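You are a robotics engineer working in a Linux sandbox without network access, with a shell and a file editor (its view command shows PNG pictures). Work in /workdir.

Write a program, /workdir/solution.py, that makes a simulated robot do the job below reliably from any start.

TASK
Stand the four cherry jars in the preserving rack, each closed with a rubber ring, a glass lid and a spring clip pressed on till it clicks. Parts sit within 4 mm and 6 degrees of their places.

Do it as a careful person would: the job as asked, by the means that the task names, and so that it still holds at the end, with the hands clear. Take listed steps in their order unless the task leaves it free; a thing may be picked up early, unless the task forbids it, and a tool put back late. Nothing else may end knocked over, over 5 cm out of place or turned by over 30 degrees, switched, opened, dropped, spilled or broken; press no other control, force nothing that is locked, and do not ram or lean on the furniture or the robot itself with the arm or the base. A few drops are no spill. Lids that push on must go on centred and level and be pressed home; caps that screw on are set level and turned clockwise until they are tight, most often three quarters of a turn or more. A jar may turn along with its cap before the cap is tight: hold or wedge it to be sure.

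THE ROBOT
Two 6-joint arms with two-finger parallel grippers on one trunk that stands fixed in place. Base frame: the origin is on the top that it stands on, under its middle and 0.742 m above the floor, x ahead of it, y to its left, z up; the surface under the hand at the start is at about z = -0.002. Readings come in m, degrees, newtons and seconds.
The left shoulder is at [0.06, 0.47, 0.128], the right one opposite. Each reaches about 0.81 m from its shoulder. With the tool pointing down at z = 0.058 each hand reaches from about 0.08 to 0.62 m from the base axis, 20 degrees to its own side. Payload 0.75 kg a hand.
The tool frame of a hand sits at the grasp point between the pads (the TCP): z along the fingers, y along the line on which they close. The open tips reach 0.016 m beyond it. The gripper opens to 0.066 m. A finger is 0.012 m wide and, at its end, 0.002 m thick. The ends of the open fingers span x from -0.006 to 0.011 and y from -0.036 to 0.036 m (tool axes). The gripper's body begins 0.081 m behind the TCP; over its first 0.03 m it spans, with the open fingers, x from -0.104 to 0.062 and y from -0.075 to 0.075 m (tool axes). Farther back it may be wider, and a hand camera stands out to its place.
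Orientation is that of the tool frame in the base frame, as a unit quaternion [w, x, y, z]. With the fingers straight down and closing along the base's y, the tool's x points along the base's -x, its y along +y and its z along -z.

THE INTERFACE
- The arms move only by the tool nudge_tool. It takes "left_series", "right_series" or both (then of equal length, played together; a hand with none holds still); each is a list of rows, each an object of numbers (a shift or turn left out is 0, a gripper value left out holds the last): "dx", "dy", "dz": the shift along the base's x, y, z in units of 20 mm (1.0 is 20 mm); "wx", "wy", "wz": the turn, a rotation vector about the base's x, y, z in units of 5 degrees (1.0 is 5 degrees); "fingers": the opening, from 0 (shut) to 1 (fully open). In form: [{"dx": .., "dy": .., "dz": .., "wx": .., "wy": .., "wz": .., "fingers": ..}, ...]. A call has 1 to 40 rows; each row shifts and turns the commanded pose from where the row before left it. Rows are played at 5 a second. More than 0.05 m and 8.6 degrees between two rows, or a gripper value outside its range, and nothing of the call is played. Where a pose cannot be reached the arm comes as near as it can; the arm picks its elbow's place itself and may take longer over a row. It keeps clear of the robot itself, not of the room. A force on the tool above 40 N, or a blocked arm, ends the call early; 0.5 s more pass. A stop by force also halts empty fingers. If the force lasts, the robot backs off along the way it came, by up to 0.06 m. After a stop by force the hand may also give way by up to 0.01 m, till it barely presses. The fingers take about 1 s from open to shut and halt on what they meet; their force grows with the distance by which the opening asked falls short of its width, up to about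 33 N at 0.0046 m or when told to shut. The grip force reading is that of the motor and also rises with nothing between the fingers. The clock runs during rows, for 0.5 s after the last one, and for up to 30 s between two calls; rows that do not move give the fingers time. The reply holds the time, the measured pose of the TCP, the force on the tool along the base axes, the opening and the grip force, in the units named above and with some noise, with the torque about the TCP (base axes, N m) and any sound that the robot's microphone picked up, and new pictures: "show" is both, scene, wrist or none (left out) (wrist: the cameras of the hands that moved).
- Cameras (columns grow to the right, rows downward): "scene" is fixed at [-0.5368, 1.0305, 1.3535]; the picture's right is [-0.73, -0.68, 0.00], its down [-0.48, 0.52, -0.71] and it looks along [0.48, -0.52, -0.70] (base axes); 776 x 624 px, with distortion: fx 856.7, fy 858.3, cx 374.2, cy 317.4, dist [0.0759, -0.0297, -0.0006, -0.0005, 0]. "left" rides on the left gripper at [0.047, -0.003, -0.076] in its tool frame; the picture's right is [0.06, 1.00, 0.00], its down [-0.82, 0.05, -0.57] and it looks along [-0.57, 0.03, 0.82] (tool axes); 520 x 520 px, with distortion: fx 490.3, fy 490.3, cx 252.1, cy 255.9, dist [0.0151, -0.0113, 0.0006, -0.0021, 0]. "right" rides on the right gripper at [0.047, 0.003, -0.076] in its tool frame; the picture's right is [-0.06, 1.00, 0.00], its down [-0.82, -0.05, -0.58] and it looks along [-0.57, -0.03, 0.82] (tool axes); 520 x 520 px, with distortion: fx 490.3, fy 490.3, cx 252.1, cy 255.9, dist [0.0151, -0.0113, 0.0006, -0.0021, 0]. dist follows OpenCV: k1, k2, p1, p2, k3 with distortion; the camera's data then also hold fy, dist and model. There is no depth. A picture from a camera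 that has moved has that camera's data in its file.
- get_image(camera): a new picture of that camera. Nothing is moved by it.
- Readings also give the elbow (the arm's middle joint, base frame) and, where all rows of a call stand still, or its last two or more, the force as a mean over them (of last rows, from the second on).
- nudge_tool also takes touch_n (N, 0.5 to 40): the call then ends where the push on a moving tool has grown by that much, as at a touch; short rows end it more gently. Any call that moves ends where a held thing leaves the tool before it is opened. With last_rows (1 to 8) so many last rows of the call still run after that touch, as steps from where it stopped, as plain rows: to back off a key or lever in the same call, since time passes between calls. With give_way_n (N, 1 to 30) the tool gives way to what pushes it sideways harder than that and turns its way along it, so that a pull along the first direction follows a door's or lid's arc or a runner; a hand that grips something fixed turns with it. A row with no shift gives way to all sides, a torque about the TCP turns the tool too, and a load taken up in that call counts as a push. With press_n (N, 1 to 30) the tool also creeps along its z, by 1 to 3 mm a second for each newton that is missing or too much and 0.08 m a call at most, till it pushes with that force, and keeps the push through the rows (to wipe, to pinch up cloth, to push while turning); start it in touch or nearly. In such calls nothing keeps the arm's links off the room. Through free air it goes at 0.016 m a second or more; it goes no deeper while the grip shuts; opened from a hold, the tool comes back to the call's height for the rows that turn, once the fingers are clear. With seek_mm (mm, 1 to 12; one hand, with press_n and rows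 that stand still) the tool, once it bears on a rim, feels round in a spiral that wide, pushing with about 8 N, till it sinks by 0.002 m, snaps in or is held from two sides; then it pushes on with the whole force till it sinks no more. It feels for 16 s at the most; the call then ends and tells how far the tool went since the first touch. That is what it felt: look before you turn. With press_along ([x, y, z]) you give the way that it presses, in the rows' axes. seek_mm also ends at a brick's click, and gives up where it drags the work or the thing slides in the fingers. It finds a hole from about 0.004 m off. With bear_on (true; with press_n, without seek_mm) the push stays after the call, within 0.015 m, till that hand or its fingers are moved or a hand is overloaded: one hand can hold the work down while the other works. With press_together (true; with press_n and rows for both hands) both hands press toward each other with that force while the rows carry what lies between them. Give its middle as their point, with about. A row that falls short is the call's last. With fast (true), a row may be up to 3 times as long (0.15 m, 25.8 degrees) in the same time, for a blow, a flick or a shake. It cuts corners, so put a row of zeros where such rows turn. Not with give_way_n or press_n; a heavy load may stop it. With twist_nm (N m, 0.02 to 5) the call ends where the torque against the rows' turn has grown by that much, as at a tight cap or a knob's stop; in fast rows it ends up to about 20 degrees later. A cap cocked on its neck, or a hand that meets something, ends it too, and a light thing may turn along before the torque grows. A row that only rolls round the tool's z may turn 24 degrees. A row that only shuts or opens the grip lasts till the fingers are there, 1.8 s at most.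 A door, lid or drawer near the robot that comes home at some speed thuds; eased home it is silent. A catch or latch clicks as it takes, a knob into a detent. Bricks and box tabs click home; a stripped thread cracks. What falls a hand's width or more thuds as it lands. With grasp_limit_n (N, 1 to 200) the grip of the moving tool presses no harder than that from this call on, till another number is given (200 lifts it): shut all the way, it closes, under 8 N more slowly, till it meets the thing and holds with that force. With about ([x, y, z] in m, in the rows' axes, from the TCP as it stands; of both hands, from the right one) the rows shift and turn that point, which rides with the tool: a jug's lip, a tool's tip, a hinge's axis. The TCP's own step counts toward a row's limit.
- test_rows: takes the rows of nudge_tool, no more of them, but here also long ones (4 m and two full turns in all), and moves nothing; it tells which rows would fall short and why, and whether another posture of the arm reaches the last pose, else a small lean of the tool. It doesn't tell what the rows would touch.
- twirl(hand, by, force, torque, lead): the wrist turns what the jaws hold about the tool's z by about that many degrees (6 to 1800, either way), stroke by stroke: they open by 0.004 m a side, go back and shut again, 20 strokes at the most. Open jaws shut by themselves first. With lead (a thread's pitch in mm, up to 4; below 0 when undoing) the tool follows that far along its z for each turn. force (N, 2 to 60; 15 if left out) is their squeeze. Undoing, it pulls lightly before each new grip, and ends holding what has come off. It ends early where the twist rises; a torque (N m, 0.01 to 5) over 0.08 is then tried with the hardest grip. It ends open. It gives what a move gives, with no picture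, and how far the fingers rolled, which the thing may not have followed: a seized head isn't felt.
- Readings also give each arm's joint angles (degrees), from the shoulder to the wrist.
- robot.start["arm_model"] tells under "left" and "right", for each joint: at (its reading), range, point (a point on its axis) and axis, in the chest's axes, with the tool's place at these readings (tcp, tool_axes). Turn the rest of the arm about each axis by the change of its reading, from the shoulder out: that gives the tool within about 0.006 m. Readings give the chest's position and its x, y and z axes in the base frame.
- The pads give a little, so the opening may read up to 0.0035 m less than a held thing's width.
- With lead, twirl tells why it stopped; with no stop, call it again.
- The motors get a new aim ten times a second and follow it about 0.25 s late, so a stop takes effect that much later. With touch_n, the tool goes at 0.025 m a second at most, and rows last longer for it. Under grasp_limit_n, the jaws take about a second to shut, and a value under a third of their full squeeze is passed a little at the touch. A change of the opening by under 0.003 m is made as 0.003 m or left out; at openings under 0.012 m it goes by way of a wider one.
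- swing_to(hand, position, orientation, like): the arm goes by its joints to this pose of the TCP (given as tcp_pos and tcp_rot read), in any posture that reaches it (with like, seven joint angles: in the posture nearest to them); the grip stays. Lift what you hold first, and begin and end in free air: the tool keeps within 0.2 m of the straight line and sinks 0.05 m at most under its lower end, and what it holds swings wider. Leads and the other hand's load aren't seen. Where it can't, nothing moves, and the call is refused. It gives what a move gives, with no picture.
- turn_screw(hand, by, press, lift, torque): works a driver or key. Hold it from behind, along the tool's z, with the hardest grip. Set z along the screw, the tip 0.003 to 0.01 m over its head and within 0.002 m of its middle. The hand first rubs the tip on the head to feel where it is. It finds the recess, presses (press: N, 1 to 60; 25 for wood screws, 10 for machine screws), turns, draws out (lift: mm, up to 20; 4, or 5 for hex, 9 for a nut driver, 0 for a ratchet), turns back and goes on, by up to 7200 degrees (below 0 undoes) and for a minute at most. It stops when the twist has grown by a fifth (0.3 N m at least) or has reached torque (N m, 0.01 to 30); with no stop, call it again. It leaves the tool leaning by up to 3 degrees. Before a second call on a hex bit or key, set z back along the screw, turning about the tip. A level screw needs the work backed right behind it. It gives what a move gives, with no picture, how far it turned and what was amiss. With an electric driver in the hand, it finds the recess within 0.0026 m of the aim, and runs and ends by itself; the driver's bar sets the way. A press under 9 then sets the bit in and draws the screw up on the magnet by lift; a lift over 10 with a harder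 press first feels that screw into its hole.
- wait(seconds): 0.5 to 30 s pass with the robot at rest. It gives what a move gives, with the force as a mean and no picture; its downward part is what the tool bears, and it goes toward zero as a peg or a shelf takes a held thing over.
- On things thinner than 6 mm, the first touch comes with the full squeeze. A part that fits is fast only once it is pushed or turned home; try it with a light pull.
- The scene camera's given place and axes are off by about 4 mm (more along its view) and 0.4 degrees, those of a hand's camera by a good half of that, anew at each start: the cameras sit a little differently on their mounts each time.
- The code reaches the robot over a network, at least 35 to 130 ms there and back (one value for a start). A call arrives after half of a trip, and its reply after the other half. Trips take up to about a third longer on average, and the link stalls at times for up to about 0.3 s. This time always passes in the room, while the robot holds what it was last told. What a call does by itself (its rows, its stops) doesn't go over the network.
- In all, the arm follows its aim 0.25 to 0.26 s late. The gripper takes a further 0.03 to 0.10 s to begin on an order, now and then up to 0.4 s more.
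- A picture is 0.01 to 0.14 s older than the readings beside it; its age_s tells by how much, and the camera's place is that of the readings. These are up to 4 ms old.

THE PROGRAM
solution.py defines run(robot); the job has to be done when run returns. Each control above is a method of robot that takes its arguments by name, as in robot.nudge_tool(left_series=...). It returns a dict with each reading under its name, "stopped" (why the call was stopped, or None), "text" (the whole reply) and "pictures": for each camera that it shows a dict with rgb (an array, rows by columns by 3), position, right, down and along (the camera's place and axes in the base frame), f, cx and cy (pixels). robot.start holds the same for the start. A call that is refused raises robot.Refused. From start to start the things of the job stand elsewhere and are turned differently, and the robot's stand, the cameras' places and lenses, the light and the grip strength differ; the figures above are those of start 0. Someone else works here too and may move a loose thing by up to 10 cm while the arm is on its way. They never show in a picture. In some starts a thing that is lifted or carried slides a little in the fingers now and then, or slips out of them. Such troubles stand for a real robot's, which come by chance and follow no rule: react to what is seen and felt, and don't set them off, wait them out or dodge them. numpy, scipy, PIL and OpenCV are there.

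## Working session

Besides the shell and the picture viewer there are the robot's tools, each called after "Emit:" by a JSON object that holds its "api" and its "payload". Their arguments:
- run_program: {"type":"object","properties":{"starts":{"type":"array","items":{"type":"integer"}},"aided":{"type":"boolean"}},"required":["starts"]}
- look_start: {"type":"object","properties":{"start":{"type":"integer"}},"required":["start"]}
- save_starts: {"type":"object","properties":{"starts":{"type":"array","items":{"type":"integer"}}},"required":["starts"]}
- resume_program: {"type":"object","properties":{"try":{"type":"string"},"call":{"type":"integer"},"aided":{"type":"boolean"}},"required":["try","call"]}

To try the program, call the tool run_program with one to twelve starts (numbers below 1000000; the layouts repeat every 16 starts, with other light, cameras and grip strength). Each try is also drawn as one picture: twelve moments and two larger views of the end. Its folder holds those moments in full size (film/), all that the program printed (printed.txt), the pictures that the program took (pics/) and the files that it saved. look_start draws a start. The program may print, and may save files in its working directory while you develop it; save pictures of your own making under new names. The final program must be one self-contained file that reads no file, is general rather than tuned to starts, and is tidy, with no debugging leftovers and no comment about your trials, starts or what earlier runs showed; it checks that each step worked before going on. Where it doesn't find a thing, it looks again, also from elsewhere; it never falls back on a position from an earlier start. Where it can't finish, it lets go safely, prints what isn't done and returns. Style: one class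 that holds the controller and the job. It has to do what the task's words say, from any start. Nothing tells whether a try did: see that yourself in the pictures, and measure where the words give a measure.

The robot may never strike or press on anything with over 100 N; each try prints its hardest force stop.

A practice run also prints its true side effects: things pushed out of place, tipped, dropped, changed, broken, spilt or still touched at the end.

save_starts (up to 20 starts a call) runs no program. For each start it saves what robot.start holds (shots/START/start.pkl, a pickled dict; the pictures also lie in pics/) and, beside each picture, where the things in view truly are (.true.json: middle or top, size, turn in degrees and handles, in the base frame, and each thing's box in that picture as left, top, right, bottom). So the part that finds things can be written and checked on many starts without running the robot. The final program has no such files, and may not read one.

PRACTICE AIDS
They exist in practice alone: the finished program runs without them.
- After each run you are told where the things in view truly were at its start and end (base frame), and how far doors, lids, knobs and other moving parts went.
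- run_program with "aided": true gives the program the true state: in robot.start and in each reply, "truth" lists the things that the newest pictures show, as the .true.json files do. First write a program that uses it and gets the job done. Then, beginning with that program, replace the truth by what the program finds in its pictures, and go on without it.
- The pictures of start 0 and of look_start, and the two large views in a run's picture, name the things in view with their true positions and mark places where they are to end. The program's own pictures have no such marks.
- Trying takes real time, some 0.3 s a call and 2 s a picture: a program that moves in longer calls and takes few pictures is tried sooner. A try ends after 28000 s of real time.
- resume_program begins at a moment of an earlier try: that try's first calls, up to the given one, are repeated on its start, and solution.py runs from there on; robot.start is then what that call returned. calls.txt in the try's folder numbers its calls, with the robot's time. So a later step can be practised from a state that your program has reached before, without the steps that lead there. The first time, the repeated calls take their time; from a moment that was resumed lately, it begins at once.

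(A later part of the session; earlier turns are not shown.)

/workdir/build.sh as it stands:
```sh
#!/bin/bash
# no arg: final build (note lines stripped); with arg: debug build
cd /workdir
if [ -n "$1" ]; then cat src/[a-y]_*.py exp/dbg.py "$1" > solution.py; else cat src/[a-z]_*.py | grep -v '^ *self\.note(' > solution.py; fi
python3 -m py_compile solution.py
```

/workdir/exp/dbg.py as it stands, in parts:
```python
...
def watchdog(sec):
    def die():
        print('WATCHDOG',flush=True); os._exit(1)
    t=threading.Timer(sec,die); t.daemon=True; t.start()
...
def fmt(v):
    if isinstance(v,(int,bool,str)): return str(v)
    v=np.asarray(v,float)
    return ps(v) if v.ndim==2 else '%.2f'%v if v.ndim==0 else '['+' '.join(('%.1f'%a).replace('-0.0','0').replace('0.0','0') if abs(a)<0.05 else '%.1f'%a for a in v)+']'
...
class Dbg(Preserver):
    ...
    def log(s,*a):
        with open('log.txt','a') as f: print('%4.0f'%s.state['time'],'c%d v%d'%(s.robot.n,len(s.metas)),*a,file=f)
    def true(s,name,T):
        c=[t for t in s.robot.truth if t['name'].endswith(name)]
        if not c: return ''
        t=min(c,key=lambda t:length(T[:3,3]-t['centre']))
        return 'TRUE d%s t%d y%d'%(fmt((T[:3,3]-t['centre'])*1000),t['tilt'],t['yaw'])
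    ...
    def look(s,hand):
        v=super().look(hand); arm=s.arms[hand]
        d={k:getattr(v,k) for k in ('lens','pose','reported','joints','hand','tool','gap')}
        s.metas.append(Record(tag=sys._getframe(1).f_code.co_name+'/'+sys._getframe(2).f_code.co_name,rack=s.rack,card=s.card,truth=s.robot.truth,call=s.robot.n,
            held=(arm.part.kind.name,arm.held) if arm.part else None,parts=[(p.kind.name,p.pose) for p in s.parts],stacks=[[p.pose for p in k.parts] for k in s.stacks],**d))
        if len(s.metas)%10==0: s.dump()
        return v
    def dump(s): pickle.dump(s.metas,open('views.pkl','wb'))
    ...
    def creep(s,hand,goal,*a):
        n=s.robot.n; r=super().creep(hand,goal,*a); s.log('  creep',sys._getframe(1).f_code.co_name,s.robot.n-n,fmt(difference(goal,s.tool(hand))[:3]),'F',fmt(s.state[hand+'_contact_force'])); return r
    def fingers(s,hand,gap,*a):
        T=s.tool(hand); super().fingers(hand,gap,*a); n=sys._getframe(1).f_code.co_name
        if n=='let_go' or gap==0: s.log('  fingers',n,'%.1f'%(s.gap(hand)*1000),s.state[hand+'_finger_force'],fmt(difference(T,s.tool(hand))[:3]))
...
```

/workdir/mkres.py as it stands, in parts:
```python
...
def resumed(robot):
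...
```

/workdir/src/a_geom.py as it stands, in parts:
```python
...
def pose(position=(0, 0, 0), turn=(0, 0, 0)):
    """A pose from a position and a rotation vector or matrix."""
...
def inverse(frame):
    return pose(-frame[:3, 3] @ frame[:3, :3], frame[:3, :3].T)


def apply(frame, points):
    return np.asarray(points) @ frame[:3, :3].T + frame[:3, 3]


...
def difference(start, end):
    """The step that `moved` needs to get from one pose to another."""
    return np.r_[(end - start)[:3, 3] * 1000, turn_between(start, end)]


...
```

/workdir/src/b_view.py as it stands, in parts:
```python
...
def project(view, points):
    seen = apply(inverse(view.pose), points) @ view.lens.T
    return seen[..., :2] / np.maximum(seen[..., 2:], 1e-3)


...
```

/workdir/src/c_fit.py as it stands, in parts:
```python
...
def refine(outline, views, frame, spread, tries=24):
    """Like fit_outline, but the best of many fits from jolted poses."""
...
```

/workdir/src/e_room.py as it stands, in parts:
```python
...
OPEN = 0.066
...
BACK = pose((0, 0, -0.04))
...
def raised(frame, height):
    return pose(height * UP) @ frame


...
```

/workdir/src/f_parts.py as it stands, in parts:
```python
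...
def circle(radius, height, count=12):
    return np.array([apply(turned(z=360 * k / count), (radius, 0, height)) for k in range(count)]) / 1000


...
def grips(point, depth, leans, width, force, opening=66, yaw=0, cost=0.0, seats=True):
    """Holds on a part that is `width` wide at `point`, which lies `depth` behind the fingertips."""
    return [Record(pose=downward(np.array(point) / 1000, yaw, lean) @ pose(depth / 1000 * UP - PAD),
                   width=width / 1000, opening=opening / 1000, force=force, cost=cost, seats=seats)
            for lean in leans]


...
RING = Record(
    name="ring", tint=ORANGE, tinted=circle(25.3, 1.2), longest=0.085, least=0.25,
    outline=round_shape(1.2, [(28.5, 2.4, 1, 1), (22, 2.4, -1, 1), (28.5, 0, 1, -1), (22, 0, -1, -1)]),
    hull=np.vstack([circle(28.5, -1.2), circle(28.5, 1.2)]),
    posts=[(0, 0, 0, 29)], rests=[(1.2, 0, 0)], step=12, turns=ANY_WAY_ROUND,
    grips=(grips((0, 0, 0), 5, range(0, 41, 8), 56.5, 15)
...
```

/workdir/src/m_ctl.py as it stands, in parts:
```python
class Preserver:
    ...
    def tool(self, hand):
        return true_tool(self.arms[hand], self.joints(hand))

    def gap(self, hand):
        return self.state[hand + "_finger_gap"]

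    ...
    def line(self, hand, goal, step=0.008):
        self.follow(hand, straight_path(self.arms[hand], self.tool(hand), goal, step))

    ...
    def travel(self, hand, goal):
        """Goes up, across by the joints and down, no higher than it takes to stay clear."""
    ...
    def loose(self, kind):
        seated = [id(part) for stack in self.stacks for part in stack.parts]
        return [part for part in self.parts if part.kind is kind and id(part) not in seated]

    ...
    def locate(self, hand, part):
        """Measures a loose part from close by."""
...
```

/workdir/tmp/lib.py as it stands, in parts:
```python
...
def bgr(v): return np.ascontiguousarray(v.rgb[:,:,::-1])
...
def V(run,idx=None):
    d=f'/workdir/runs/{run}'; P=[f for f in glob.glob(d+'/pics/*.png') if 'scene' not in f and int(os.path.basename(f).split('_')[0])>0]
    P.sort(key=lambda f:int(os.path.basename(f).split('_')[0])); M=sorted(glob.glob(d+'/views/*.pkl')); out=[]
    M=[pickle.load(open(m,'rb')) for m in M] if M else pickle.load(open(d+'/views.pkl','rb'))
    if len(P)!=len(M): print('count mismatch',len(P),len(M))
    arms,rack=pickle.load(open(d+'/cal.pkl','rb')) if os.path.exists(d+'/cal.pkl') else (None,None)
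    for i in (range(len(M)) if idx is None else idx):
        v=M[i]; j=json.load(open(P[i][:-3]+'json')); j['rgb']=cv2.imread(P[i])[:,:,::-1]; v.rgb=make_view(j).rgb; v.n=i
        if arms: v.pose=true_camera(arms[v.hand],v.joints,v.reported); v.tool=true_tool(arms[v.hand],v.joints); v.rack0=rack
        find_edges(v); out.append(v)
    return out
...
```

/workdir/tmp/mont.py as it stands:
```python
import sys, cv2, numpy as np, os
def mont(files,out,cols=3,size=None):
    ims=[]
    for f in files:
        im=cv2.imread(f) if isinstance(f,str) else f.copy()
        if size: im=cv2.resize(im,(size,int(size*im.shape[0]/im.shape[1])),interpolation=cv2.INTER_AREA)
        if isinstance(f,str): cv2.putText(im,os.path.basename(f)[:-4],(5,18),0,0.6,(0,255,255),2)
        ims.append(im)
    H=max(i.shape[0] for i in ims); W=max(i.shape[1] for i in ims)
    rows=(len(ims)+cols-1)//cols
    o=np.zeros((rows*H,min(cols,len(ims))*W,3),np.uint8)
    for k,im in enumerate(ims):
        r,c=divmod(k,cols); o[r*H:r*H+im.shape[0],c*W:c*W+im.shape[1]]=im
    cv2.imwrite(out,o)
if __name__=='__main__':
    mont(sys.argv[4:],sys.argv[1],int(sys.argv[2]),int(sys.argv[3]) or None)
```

View /workdir/tmp/m.png

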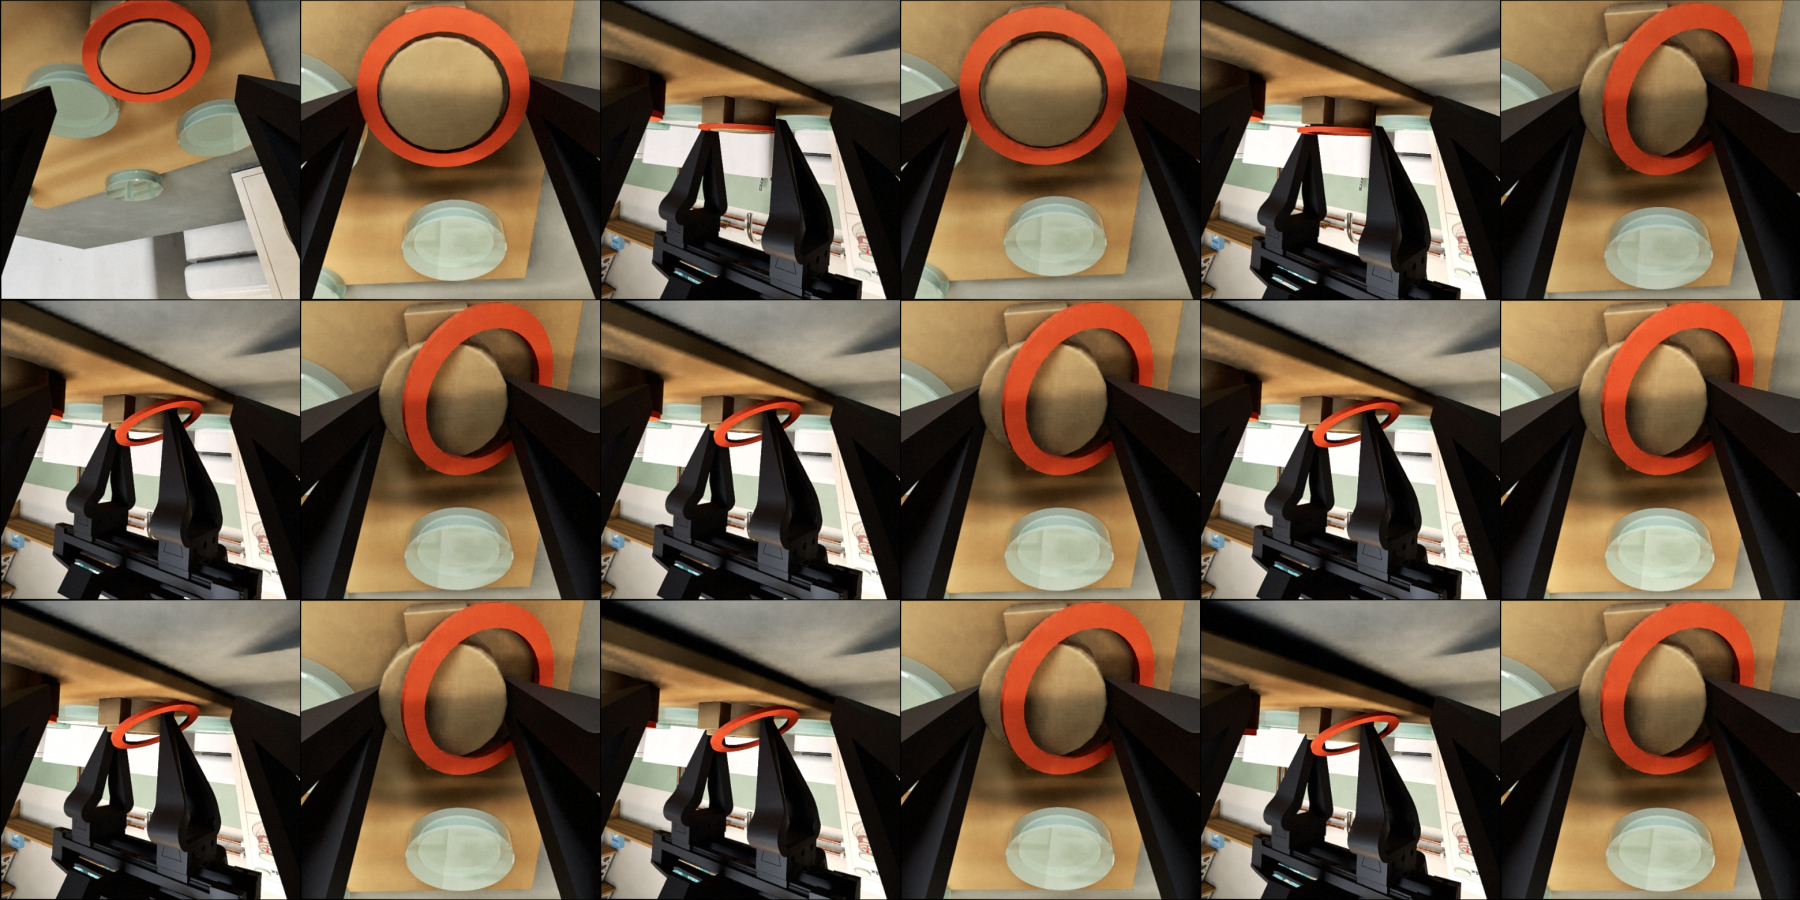

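```bash
cd /workdir/tmp && sed -i 's/    if len(P)!=len(M): print/    if len(P)==len(M)+1: P=P[1:]\n    if len(P)!=len(M): print/' lib.py && python3 -c "
from lib import *
v=V('012_start1',range(4)); ims=[]
for i,x in enumerate(v):
    T=v[i//2*2].tool; g=v[i//2*2].gap
    im=cv2.resize(bgr(x),None,fx=4,fy=4,interpolation=cv2.INTER_CUBIC); im=np.uint8(255*(im/255.)**0.55)
    for sd in (1,-1):
      for z in (16,11,6):
        q=project(x,apply(T,(0.0038,sd*g/2,z/1000))); cv2.circle(im,tuple(int(a) for a in q*4+2),3,(0,255,0),-1)
    ims.append(im[400:1100,300:1700] if i%2==0 else im[500:1200,300:1700])
mont(ims,'m.png',2,900)"
cd ..; cat > exp/k1.py <<'E'
LIMIT=1e9
def run(robot):
    watchdog(600); s=resumed(robot); h='right'
    for part,(depth,force,lean) in zip(sorted(s.loose(RING),key=lambda p:p.rank),((8,15,0),(11,15,0),(14,15,0),(8,5,0))):
        s.locate(h,part); c=part.pose[:3,3]
        g=pose(c)@grips((0,0,0),depth,(lean,),56.5,force)[0].pose
        s.travel(h,g@BACK); s.creep(h,g); s.fingers(h,0,force)
        try:
            for k in (0,3,6,10,10,10,25,25):
                s.line(h,raised(g,0.001*k)) if k else 0
                v=s.look(h); T,sh=refine(RING.outline,[v],v.tool@inverse(g)@pose(c),(4,4,4,10,10,1),6)
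                s.log(depth,force,k,fmt(difference(g,s.tool(h))[:3]),s.gap(h),fmt(difference(inverse(g)@pose(c),inverse(v.tool)@T)),s.true('ring',T))
            s.creep(h,g)
        except RuntimeError as e: s.log(e)
        s.fingers(h,OPEN); s.line(h,g@BACK)
    s.dump()
E
python3 mkres.py 011_start1 75 exp/k1.py
```

```text
call 188 take/advance
```

View /workdir/tmp/m.png

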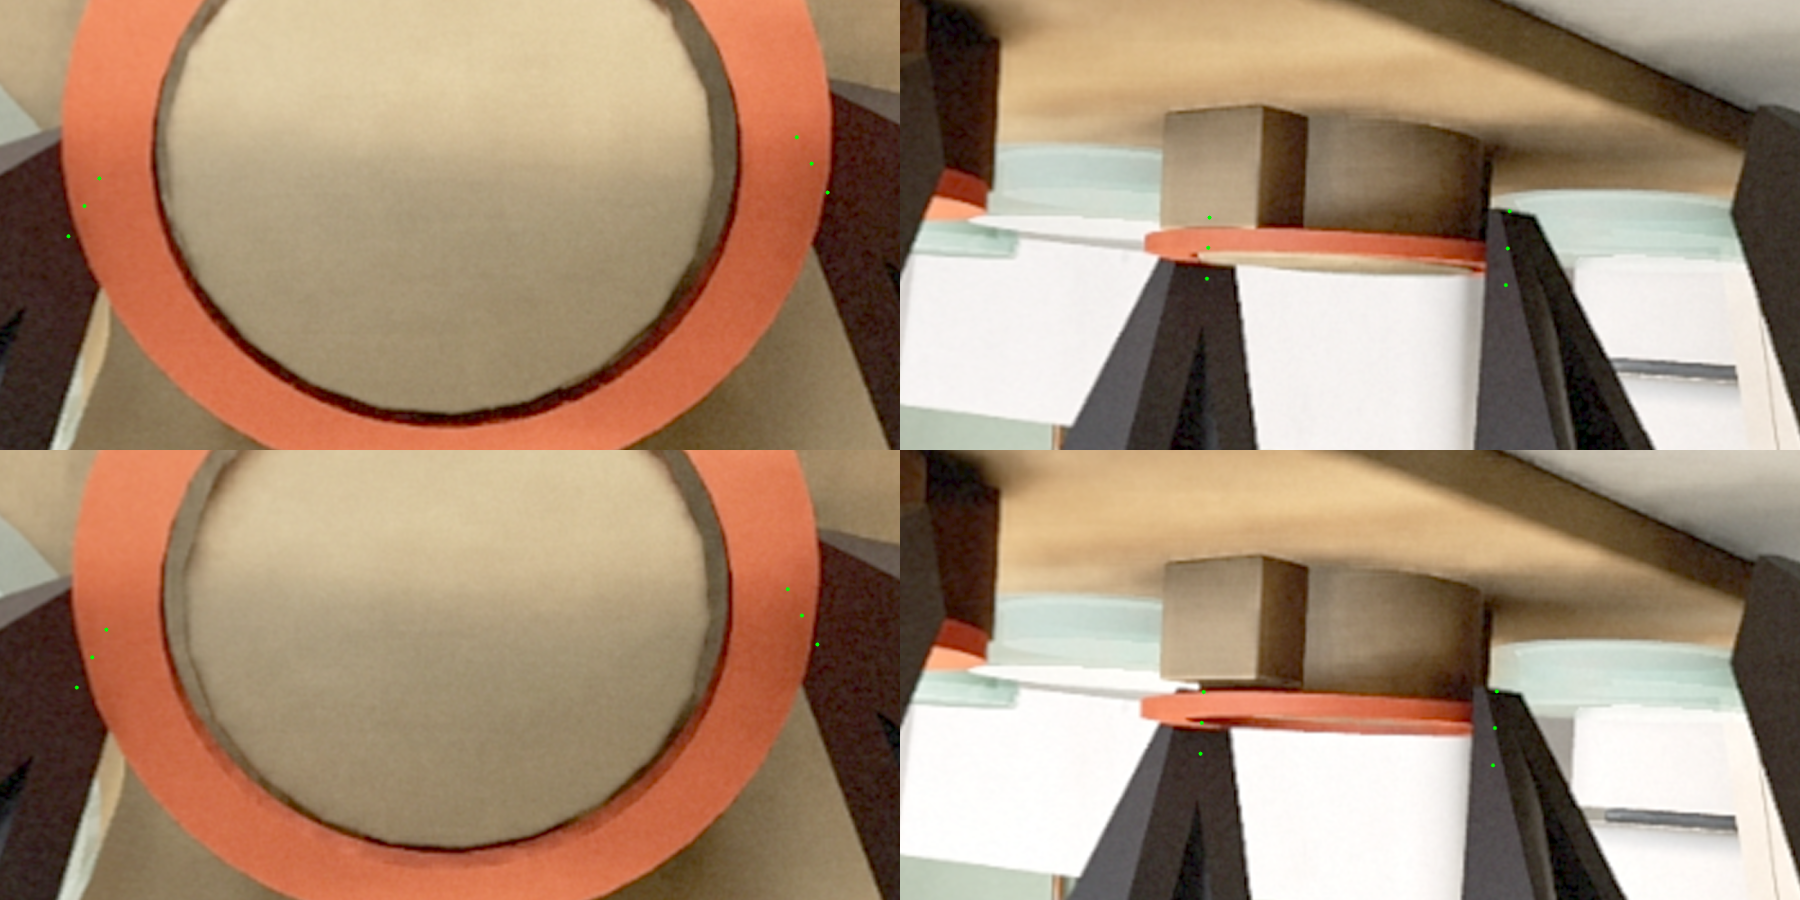

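Emit:
{"api": "resume_program", "payload": {"try": "011_start1", "call": 188, "aided": true}}

```text
start 1: the program ran to its end; ended at 500 s after 58 calls; force stops 0; side effects: none; picture: runs/013_start1/film.png
truly, at the start (base frame, m): preserving rack middle [0.336, 0.047, 0.051], turned -93.0 degrees; cherry jar middle [0.419, 0.205, 0.038], turned 54.0 degrees; rubber ring middle [0.174, -0.14, 0.019], turned -89.0 degrees; glass lid middle [0.411, -0.244, 0.008], turned -30.0 degrees; cherry jar middle [0.296, 0.441, 0.038], turned -26.0 degrees; rubber ring middle [0.175, -0.238, 0.019], turned -89.0 degrees; glass lid middle [0.283, -0.201, 0.008], turned 162.0 degrees; cherry jar middle [0.297, 0.309, 0.038], turned 174.0 degrees; rubber ring middle [0.176, -0.336, 0.019], turned -89.0 degrees; glass lid middle [0.364, -0.138, 0.008], turned -89.0 degrees; cherry jar middle [0.335, 0.207, 0.038], turned 86.0 degrees; rubber ring middle [0.269, -0.139, 0.019], turned -89.0 degrees; glass lid middle [0.344, -0.358, 0.008], turned 116.0 degrees; spring clip middle [0.201, 0.405, 0.009], turned -20.0 degrees; spring clip middle [0.031, 0.283, 0.001], turned -143.0 degrees; spring clip middle [0.212, 0.273, 0.009], turned 7.0 degrees
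truly, at the end (base frame, m): preserving rack middle [0.336, 0.047, 0.051], turned -93.0 degrees; cherry jar middle [0.291, 0.007, 0.038], turned 50.0 degrees; rubber ring middle [0.174, -0.14, 0.019], turned -88.0 degrees; glass lid middle [0.411, -0.243, 0.008], turned -30.0 degrees; cherry jar middle [0.295, 0.094, 0.038], turned 165.0 degrees; rubber ring middle [0.176, -0.237, 0.019], turned -89.0 degrees; glass lid middle [0.284, -0.203, 0.008], turned 162.0 degrees; cherry jar middle [0.381, 0.089, 0.038], turned -39.0 degrees; rubber ring middle [0.177, -0.342, 0.019], turned -89.0 degrees; glass lid middle [0.364, -0.138, 0.008], turned -89.0 degrees; cherry jar middle [0.377, 0.003, 0.038], turned 173.0 degrees; rubber ring middle [0.269, -0.151, 0.017], turned -89.0 degrees; glass lid middle [0.344, -0.358, 0.008], turned 116.0 degrees; spring clip middle [0.201, 0.405, 0.009], turned -20.0 degrees; spring clip middle [0.031, 0.283, 0.001], turned -143.0 degrees; spring clip middle [0.212, 0.273, 0.009], turned 7.0 degrees
```

```bash
cd /workdir; cut -c1-150 runs/013_start1/log.txt
```

```text
 410 c5 v2 locate ring score=0.54 frame=(267.0 -143.6 19.0 t0.9 y-30) TRUE d[-2.0 -4.6 0] t0 y-89
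 419 c8 v2   creep run 2 [0.4 -0.5 -0.4] F [0.9 0.6 1.0]
 420 c9 v2   fingers run 56.5 15.8 [0.8 -0.7 -0.3]
 420 c10 v3 8 15 0 [1.2 -1.2 -0.7] 0.0565 [1.6 0.1 -1.2 -0.1 0.1 0] TRUE d[-2.4 -3.7 0.5] t0 y-89
 422 c12 v4 8 15 3 [-0.7 -1.0 1.6] 0.0557 [0.9 0.3 0 -0.6 -0.8 0] TRUE d[-2.6 -4.3 -0.4] t0 y-89
 423 c14 v5 8 15 6 [0.7 -1.8 5.3] 0.0465 [0.2 4.0 1.2 -3.6 0.7 0] TRUE d[-2.5 -0.3 2.1] t2 y-89
 424 c15 v5   TEXT right line run (271.0 -143.9 37.5 t179.8 y180) ['stopped in row 1 (right hand): the held thing left the tool; the commanded pose is
 424 c15 v5 stopped in row 1 (right hand): the held thing left the tool; the commanded pose is now the measured one
 436 c22 v7 locate ring score=0.56 frame=(172.2 -142.1 19.1 t1.1 y-0) TRUE d[-1.8 -3.1 0.1] t0 y-89
 443 c24 v7   creep run 1 [0.5 0.5 0.9] F [0.7 1.4 1.2]
 444 c25 v7   fingers run 55.1 13.1 [-0.5 0.1 -1.8]
 444 c26 v8 11 15 0 [0 0.6 -0.9] 0.0551 [0.8 0.1 -1.1 0 -0.1 0] TRUE d[-2.6 -3.4 0.3] t0 y-89
 446 c27 v8   TEXT right line run (175.9 -142.1 26.9 t179.8 y-180) ['stopped in row 2 (right hand): the held thing left the tool; the commanded pose i
 446 c27 v8 stopped in row 2 (right hand): the held thing left the tool; the commanded pose is now the measured one
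 458 c34 v10 locate ring score=0.54 frame=(172.1 -240.2 19.0 t0.9 y-0) TRUE d[-2.9 -3.2 0] t0 y-89
 466 c36 v10   creep run 1 [-0.3 0.2 -0.1] F [0.7 0.2 1.6]
 467 c37 v10   fingers run 54.5 12.9 [0.1 -0.2 -0.3]
 467 c38 v11 14 15 0 [-0.2 -0.1 -0.3] 0.0545 [0 0.2 -0.7 -0.1 0.1 0] TRUE d[-3.1 -3.1 0.4] t0 y-89
 469 c39 v11   TEXT right line run (175.8 -240.7 25.5 t179.9 y180) ['stopped in row 2 (right hand): the held thing left the tool; the commanded pose i
 469 c39 v11 stopped in row 2 (right hand): the held thing left the tool; the commanded pose is now the measured one
 483 c46 v13 locate ring score=0.49 frame=(172.2 -339.3 19.0 t1.8 y-0) TRUE d[-4.8 -3.3 0] t0 y-89
 491 c48 v13   creep run 1 [0.3 0.1 0.2] F [0.3 1.2 2.5]
 493 c49 v13   fingers run 57.1 3.9 [-0.5 -0.4 -1.4]
 493 c50 v14 8 5 0 [-0.2 -0.4 -1.2] 0.0571 [0 0.3 -1.6 -0.3 -0.1 0] TRUE d[-5.0 -3.4 0.4] t0 y-89
 494 c52 v15 8 5 3 [-0.1 -0.5 2.8] 0.0555 [-1.1 0 2.6 -2.7 -3.2 0] TRUE d[-3.8 -3.9 -1.9] t2 y-89
 496 c54 v16 8 5 6 [0.1 -0.4 6.3] 0.0542 [-0.8 0.1 5.4 -4.1 -2.4 0] TRUE d[-4.0 -3.7 -1.0] t3 y-89
 497 c55 v16   TEXT right line run (175.5 -340.4 36.8 t179.8 y180) ['stopped in row 1 (right hand): the held thing left the tool; the commanded pose i
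 497 c55 v16 stopped in row 1 (right hand): the held thing left the tool; the commanded pose is now the measured one
```

```bash
cd /workdir/tmp && python3 -c "
from lib import *
v=V('013_start1',[2,3,4,10,14,15]); mont([np.uint8(255*(bgr(x)[:340]/255.)**0.6) for x in v],'m.png',3,600)"; grep -n "ring" -A9 ../runs/008_start7/printed.txt | grep "shut\|lift\|down" | cut -c1-220 | head -12; cut -c1-170 ../runs/009_start7/printed.txt | head -16
```

```text
34-down r 152.4 [ 0.2446 -0.2798  0.033 ] err [ 0.8  0.9 -1.2] [0.1 0.2 0.4] F [-0.4, 0.7, 0.9] gap 0.0661 0.0  
35-shut r 153.7 [ 0.2439 -0.2806  0.0324] err [ 0.1  0.1 -1.8] [0.1 0.2 0.4] F [0.5, 0.7, 1.2] gap 0.0581 0.1  
36-shut r 155.1 [ 0.2442 -0.2809  0.0323] err [ 0.4 -0.2 -1.8] [0.  0.1 0.2] F [0.3, 0.1, 1.6] gap 0.0562 11.1  
37-shut r 156.5 [ 0.2442 -0.2809  0.0323] err [ 0.4 -0.2 -1.8] [0.  0.1 0.2] F [-0.9, 0.1, 3.2] gap 0.0559 30.7  
38-lift r 159.7 [ 0.2398 -0.2848  0.1886] err [ -4.   -4.1 -21.4] [-1.   0.4  0.4] F [0.4, 1.2, -2.1] gap 0.0524 0.0  
49-down r 191.1 [ 0.252  -0.1808  0.0353] err [1.5 1.9 0.2] [-0.1 -0.3 -0.2] F [0.2, 0.2, 0.8] gap 0.0661 0.0  
50-shut r 193.1 [ 0.252  -0.1812  0.0349] err [ 1.5  1.5 -0.2] [-0.2 -0.3 -0.2] F [-0.4, 0.1, 0.6] gap 0.0574 2.9  
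51-lift r 197.0 [ 0.2427 -0.1909  0.1976] err [ -7.9  -8.2 -12.4] [-0.7  0.7  1.4] F [-0.1, -0.1, -1.5] gap 0.0163 0.0  
62-down r 231.2 [ 0.4603 -0.3662  0.0253] err [ 4.4 -0.8  0.4] [ 0.1 -0.5 -0.5] F [-1.7, 0.1, 3.9] gap 0.0657 0.0  
63-shut r 233.0 [ 0.4607 -0.3654  0.0254] err [4.8 0.1 0.5] [-0.2 -0.7 -0.7] F [-2.4, -0.1, 7.2] gap 0.0566 15.6  
64-lift r 236.5 [ 0.4374 -0.3629  0.2154] err [-18.4   2.5   5.4] [1.4 0.2 3.2] F [0.0, 0.2, -1.4] gap 0.0566 15.6  
['stopped', 'text', 'time', 'left_tcp_pos', 'left_tcp_rot', 'left_contact_force', 'left_mean force', 'left_moment', 'left_finger_gap', 'left_finger_force', 'left_joint an
up r 158.4 [ 0.2442 -0.281   0.0323]  F [0.9, 2.1, 4.7] gap 0.0559 30.8  
up r 159.4 [ 0.2432 -0.2822  0.0322]  F [2.6, 2.9, 1.9] gap 0.0559 30.0  
up r 160.3 [ 0.2417 -0.2846  0.0325]  F [2.4, 1.8, -3.1] gap 0.0559 29.7  
up r 161.3 [ 0.2413 -0.2857  0.0338]  F [1.4, 1.4, -3.8] gap 0.0559 30.4  
up r 162.4 [ 0.2414 -0.2866  0.0363]  F [0.0, -0.6, 0.6] gap 0.0524 0.0 stopped in row 1 (right hand): the held thing left the tool; the commanded pose is now the measure
up r 163.3 [ 0.2413 -0.2878  0.0366]  F [0.7, 0.4, -1.5] gap 0.0559 19.2  
up r 164.8 [ 0.2408 -0.288   0.0365]  F [3.1, 1.6, -2.5] gap 0.0559 25.4  
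up r 165.7 [ 0.2401 -0.2883  0.0375]  F [0.4, 0.3, -1.8] gap 0.0524 2.9  
up r 167.1 [ 0.2409 -0.2885  0.0412]  F [0.6, 0.6, 1.0] gap 0.0528 3.9 stopped in row 1 (right hand): the held thing left the tool; the commanded pose is now the measured
up r 167.8 [ 0.2411 -0.2889  0.0415]  F [0.4, 1.0, -1.6] gap 0.0505 0.1 stopped in row 1 (right hand): the held thing left the tool; the commanded pose is now the measure
up r 168.8 [ 0.2406 -0.2899  0.0414]  F [0.4, 1.0, -1.3] gap 0.0505 0.1  
up r 169.7 [ 0.2394 -0.2919  0.0409]  F [0.7, 0.6, -2.7] gap 0.0505 0.1  
time: 169.7
left_tcp_pos: [0.2701, 0.3594, 0.2377]
left_tcp_rot: [0.002, 0.26, 0.966, -0.004]
```

View /workdir/tmp/m.png

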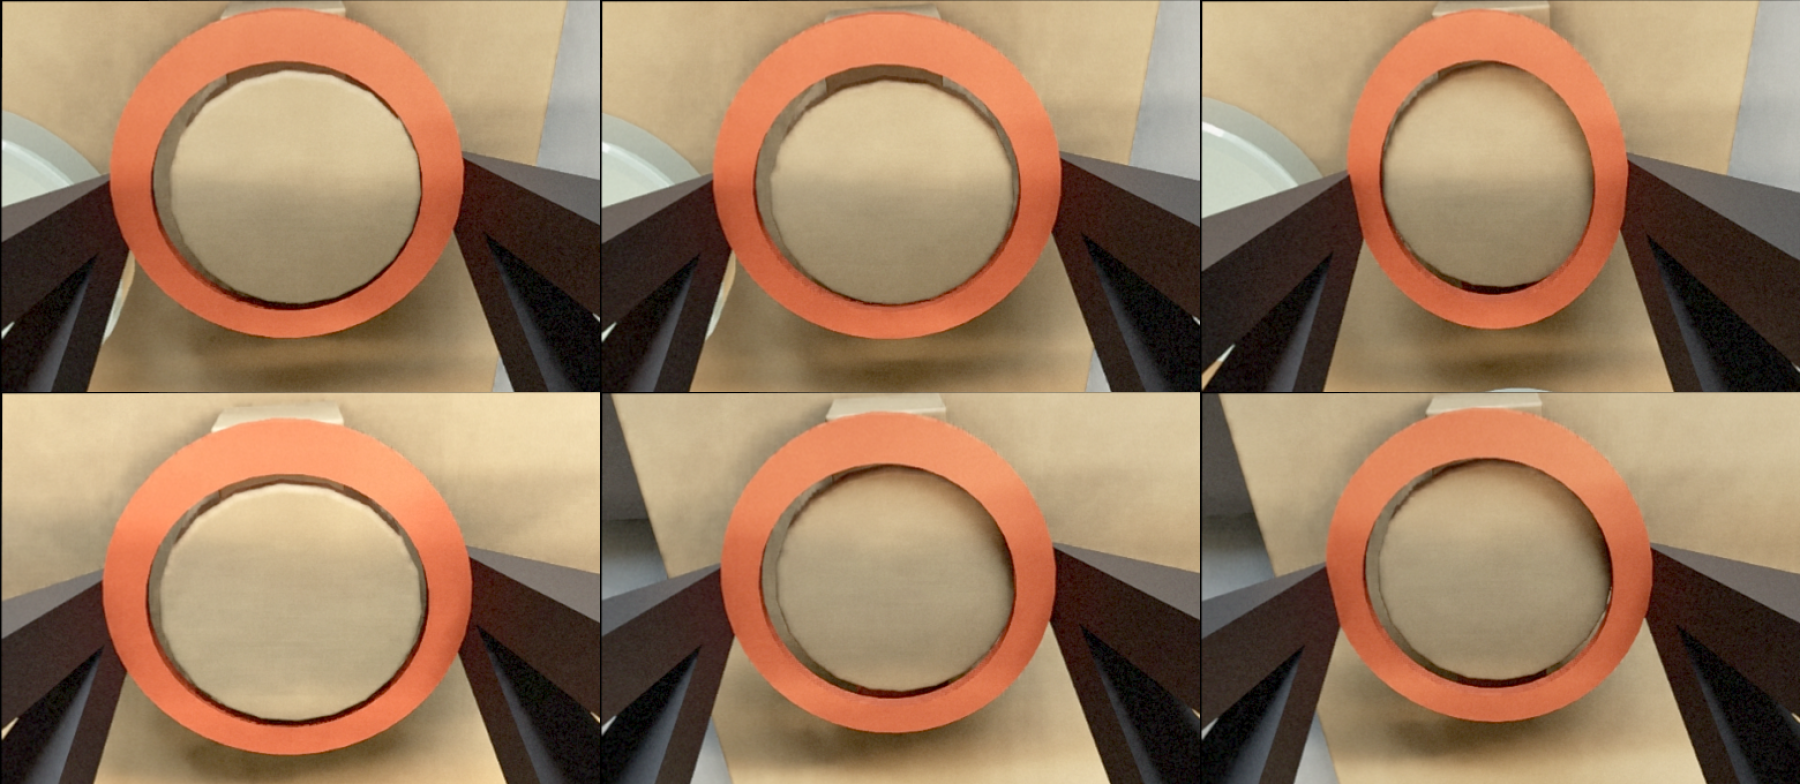

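```bash
cd /workdir; cat > exp/k1.py <<'E'
LIMIT=1e9
def run(robot):
    watchdog(600); s=resumed(robot); h='right'
    for part,(depth,force,gap) in zip(sorted(s.loose(RING),key=lambda p:p.rank),((6,1,56),(6,1,54),(6,1,51),(6,3,55))):
        s.locate(h,part); c=part.pose[:3,3]
        g=pose(c)@grips((0,0,0),depth,(0,),56.5,force)[0].pose
        s.travel(h,g@BACK); s.creep(h,g); s.fingers(h,gap/1000,force)
        try:
            for k in (0,3,6,10,10,40,40,10):
                s.line(h,raised(g,0.001*k)) if k else 0
                v=s.look(h); T,sh=refine(RING.outline,[v],v.tool@inverse(g)@pose(c),(4,4,4,10,10,1),6)
                s.log(gap,force,k,fmt(difference(g,s.tool(h))[:3]),s.gap(h),s.state[h+'_finger_force'],fmt(difference(inverse(g)@pose(c),inverse(v.tool)@T)),s.true('ring',v.tool@inverse(g)@pose(c)))
            s.creep(h,g)
        except RuntimeError as e: pass
        s.fingers(h,OPEN); s.line(h,g@BACK)
    s.dump()
E
python3 mkres.py 011_start1 75 exp/k1.py
```

```text
call 188 take/advance
```

Emit:
{"api": "resume_program", "payload": {"try": "011_start1", "call": 188, "aided": true}}

```text
start 1: the program ran to its end; ended at 513 s after 81 calls; force stops 0; side effects: none; picture: runs/014_start1/film.png
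truly, at the start (base frame, m): preserving rack middle [0.336, 0.047, 0.051], turned -93.0 degrees; cherry jar middle [0.419, 0.205, 0.038], turned 54.0 degrees; rubber ring middle [0.174, -0.14, 0.019], turned -89.0 degrees; glass lid middle [0.411, -0.244, 0.008], turned -30.0 degrees; cherry jar middle [0.296, 0.441, 0.038], turned -26.0 degrees; rubber ring middle [0.175, -0.238, 0.019], turned -89.0 degrees; glass lid middle [0.283, -0.201, 0.008], turned 162.0 degrees; cherry jar middle [0.297, 0.309, 0.038], turned 174.0 degrees; rubber ring middle [0.176, -0.336, 0.019], turned -89.0 degrees; glass lid middle [0.364, -0.138, 0.008], turned -89.0 degrees; cherry jar middle [0.335, 0.207, 0.038], turned 86.0 degrees; rubber ring middle [0.269, -0.139, 0.019], turned -89.0 degrees; glass lid middle [0.344, -0.358, 0.008], turned 116.0 degrees; spring clip middle [0.201, 0.405, 0.009], turned -20.0 degrees; spring clip middle [0.031, 0.283, 0.001], turned -143.0 degrees; spring clip middle [0.212, 0.273, 0.009], turned 7.0 degrees
truly, at the end (base frame, m): preserving rack middle [0.336, 0.047, 0.051], turned -93.0 degrees; cherry jar middle [0.291, 0.007, 0.038], turned 50.0 degrees; rubber ring middle [0.175, -0.14, 0.019], turned -89.0 degrees; glass lid middle [0.411, -0.244, 0.008], turned -30.0 degrees; cherry jar middle [0.295, 0.094, 0.038], turned 165.0 degrees; rubber ring middle [0.174, -0.239, 0.019], turned -89.0 degrees; glass lid middle [0.283, -0.202, 0.008], turned 162.0 degrees; cherry jar middle [0.381, 0.089, 0.038], turned -39.0 degrees; rubber ring middle [0.176, -0.337, 0.019], turned -89.0 degrees; glass lid middle [0.364, -0.138, 0.008], turned -89.0 degrees; cherry jar middle [0.377, 0.003, 0.038], turned 173.0 degrees; rubber ring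 middle [0.269, -0.14, 0.019], turned -89.0 degrees; glass lid middle [0.344, -0.358, 0.008], turned 116.0 degrees; spring clip middle [0.201, 0.405, 0.009], turned -20.0 degrees; spring clip middle [0.031, 0.283, 0.001], turned -143.0 degrees; spring clip middle [0.212, 0.273, 0.009], turned 7.0 degrees
```

```bash
cd /workdir; cut -c1-140 runs/014_start1/log.txt | grep -v creep
```

```text
 410 c5 v2 locate ring score=0.57 frame=(266.9 -143.6 18.9 t0.9 y-30) TRUE d[-2.1 -4.6 -0.1] t0 y-89
 419 c9 v3 56 1 0 [0.6 0.4 0] 0.0573 1.1 [1.2 0.3 -0.4 0.1 0 0] TRUE d[-1.5 -4.3 -0.1] t0 y-89
 420 c11 v4 56 1 3 [0.1 -0.6 2.9] 0.0573 0.9 [1.1 0.1 -1.3 0 0.1 0] TRUE d[-2.1 -4.3 -0.2] t0 y-89
 422 c13 v5 56 1 6 [0 -0.1 5.1] 0.0573 1.0 [1.0 0.2 -1.0 -0.1 0 0] TRUE d[-2.2 -4.8 0] t0 y-89
 423 c15 v6 56 1 10 [-0.2 -0.3 8.8] 0.0573 1.0 [1.2 0.1 -1.0 -0.1 0 0] TRUE d[-1.4 -4.0 -0.3] t0 y-89
 424 c17 v7 56 1 10 [-0.2 -0.3 8.8] 0.0573 1.1 [1.2 0.1 -1.0 -0.1 -0.1 0] TRUE d[-1.4 -4.0 -0.3] t0 y-89
 425 c19 v8 56 1 40 [0.9 -0.7 39.4] 0.0573 1.0 [1.0 -0.2 -1.0 0 -0.2 0] TRUE d[-1.3 -4.4 -0.7] t0 y-89
 426 c21 v9 56 1 40 [0.2 -0.5 39.6] 0.0573 1.3 [0.9 0.3 -0.8 0 -0.2 0] TRUE d[-2.0 -4.2 -0.5] t0 y-89
 428 c23 v10 56 1 10 [0 0.6 10.2] 0.0573 0.8 [1.3 0 -0.1 -0.2 0.1 0] TRUE d[-1.1 -4.1 0.1] t0 y-89
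 441 c31 v12 locate ring score=0.57 frame=(172.0 -143.5 18.8 t0.8 y-0) TRUE d[-2.0 -3.5 -0.2] t0 y-89
 450 c35 v13 54 1 0 [-0.1 0 -0.9] 0.0573 0.5 [0.2 0.2 -1.4 0 0.1 0] TRUE d[-2.2 -3.5 -1.1] t0 y-89
 451 c37 v14 54 1 3 [-0.3 -1.0 2.1] 0.0573 1.3 [0.4 0.3 -1.7 -0.1 0 0] TRUE d[-2.4 -3.5 -1.1] t0 y-90
 452 c39 v15 54 1 6 [-0.4 -0.7 5.3] 0.0573 1.2 [0.3 0.3 -1.6 0 0 0] TRUE d[-2.5 -3.2 -0.9] t0 y-90
 453 c41 v16 54 1 10 [0.7 -0.6 9.4] 0.0573 0.8 [0.3 0.1 -1.8 0.1 -0.1 0] TRUE d[-2.3 -3.1 -0.8] t0 y-89
 454 c43 v17 54 1 10 [0.5 -1.1 9.5] 0.0573 1.0 [0.3 0 -1.6 0 -0.1 0] TRUE d[-2.5 -3.6 -1.6] t0 y-90
 456 c45 v18 54 1 40 [-0.4 -0.6 39.1] 0.0573 0.9 [0.5 -0.1 -1.7 0 0 0] TRUE d[-2.4 -3.1 -1.1] t0 y-89
 457 c47 v19 54 1 40 [-0.4 -0.6 38.9] 0.0573 0.5 [0.4 0 -1.6 0 -0.1 0] TRUE d[-2.4 -3.0 -1.3] t0 y-89
 458 c49 v20 54 1 10 [0.4 0.2 10.7] 0.0573 0.4 [0.3 0.2 -1.3 -0.1 -0.1 0] TRUE d[-2.6 -3.3 -1.4] t0 y-89
 472 c56 v22 locate ring score=0.55 frame=(172.1 -241.5 18.8 t1.1 y-0) TRUE d[-2.9 -3.5 -0.2] t0 y-89
 482 c61 v23 51 1 0 [-0.3 0.2 -0.4] 0.0571 3.3 [0.7 -0.3 -1.0 0.7 -0.3 0] TRUE d[-3.3 -3.2 -0.6] t0 y-90
 484 c63 v24 51 1 3 [-0.1 -1.2 1.8] 0.0566 2.1 [0.4 0 -0.2 1.0 -0.8 0] TRUE d[-3.0 -3.6 -0.5] t1 y-90
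 485 c65 v25 51 1 6 [-0.6 -0.4 5.7] 0.0555 2.6 [0.6 0.3 4.3 0.7 -1.5 0] TRUE d[-2.5 -3.9 3.4] t1 y-89
 487 c66 v25   TEXT right line run (175.2 -242.4 38.0 t179.9 y-180) ['stopped in row 1 (right hand): the held thing left the tool; the comma
 500 c73 v27 locate ring score=0.56 frame=(171.8 -339.3 18.9 t0.9 y0) TRUE d[-4.2 -3.3 -0.1] t0 y-89
 509 c77 v28 55 3 0 [-0.3 -0.4 -1.0] 0.0571 5.1 [-0.2 0 -1.4 -0.4 -0.2 0] TRUE d[-4.5 -3.8 -1.1] t0 y-89
 511 c78 v28   TEXT right line run (175.5 -339.8 31.6 t179.8 y180) ['stopped in row 2 (right hand): the held thing left the tool; the comman
```

```bash
cd /workdir; grep -v "creep take\|rack share" runs/011_start7/log.txt | awk '$1>=335 && $1<=410' | cut -c1-170; echo; grep -v "creep take" runs/011_start9/log.txt | awk '$1>=240 && $1<=300' | cut -c1-170
```

```text
 340 c150 v68 held share=0.34 step=[-1.5 0.3 4.7 0.6 -0.8 0.2] before=0.26 step0=[-0.7 0.1 0 0 0 0] 
 342 c153 v69   creep put_on 2 [0.2 0.4 -1.8] F [-0.4 -0.8 -2.7]
 347 c158 v69   creep put_on 5 [1.7 -1.4 5.9] F [6.0 -10.3 13.8]
 355 c161 v70 held share=0.27 step=[-3.8 0.1 1.6 0.2 -4.0 0.1] before=0.18 step0=[-0.4 -0.1 -0.1 0 0 0] 
 359 c164 v72 held share=0.28 step=[-0.9 0 -0.4 0.1 -0.7 0.1] before=0.25 step0=[-0.6 0.1 -0.1 0 0 0] 
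 360 c166 v73   creep put_on 1 [0.1 0.3 -0.7] F [0.6 -0.5 0]
 362 c167 v73   creep put_on 1 [0.4 0 -0.1] F [0.1 -0.9 0.6]
 363 c168 v73   fingers let_go 65.7 0.1 [-0.4 1.5 -1.8]
 379 c174 v75 sits jar share=0.05 score=0.00 off=[3.4 1.4 0.5] frame=(389.2 -32.1 44.8 t0.5 y97) TRUE d[-95.8 99.9 14.8] t96 y33
 385 c178 v77 sits jar share=0.05 score=0.00 off=[3.2 2.0 0.7] frame=(389.7 -31.7 45.5 t0.7 y97) TRUE d[-95.3 100.3 15.5] t96 y33
 385 c178 v77 TROUBLE a part does not sit in its place 
 408 c189 v81 locate jar score=0.01 frame=(399.4 -24.6 28.6 t75.1 y-70) TRUE d[-85.6 107.4 -1.4] t96 y33
 408 c189 v81 TROUBLE a jar is not where it was seen 

 240 c109 v49 held share=0.10 step=[1.4 0 0.9 -0.1 17.6 0] before=0.01 step0=[0.1 0 0 0 0 0] 
 240 c110 v50 rack share=0.29 step=[0.2 -0.1 0 0 0 -0.2] 
 245 c114 v50   creep put_on 4 [0.1 -0.3 -1.8] F [3.8 -5.4 -0.9]
 250 c119 v50   creep put_on 5 [-0.8 1.3 4.2] F [0.9 -1.2 9.9]
 258 c122 v51 held share=0.06 step=[1.2 0 1.9 0 3.1 0] before=0.03 step0=[-0.1 0.1 0 0 0 0] 
 258 c123 v52 rack share=0.30 step=[-8.6 15.2 0 0 0 0.7] 
 261 c125 v53 held share=0.05 step=[4.5 0.1 1.8 0.1 -6.4 0] before=0.02 step0=[0.2 0 0 0 0 0] 
 261 c126 v54 rack share=0.31 step=[0.1 -0.1 0 0 0 -0.4] 
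 265 c130 v54   creep put_on 4 [0.1 -0.1 -0.2] F [3.8 -4.0 -1.1]
 270 c135 v54   creep put_on 5 [-0.1 0.2 -0.2] F [-3.8 3.4 -0.4]
 272 c136 v54   fingers let_go 65.9 0.0 [-0.1 0.4 -0.1]
 281 c141 v56 rack share=0.29 step=[-3.1 8.6 0 0 0 0.2] 
 281 c141 v56 sits jar share=0.08 score=0.01 off=[3.5 0.8 2.3] frame=(362.8 16.9 43.6 t2.3 y91) TRUE d[-6.2 6.9 0.6] t65 y27
 288 c145 v58 rack share=0.30 step=[-0.2 0 0 0 0 0.1] 
 288 c145 v58 sits jar share=0.09 score=0.01 off=[3.7 1.6 0.8] frame=(364.7 17.4 44.4 t0.8 y91) TRUE d[-4.3 7.4 1.4] t65 y27
 288 c145 v58 TROUBLE a part does not sit in its place 
 298 c151 v60 locate jar score=0.03 frame=(378.3 20.4 31.1 t76.3 y137) TRUE d[9.3 10.4 -11.9] t65 y27
 298 c151 v60 TROUBLE a jar is not where it was seen 
```

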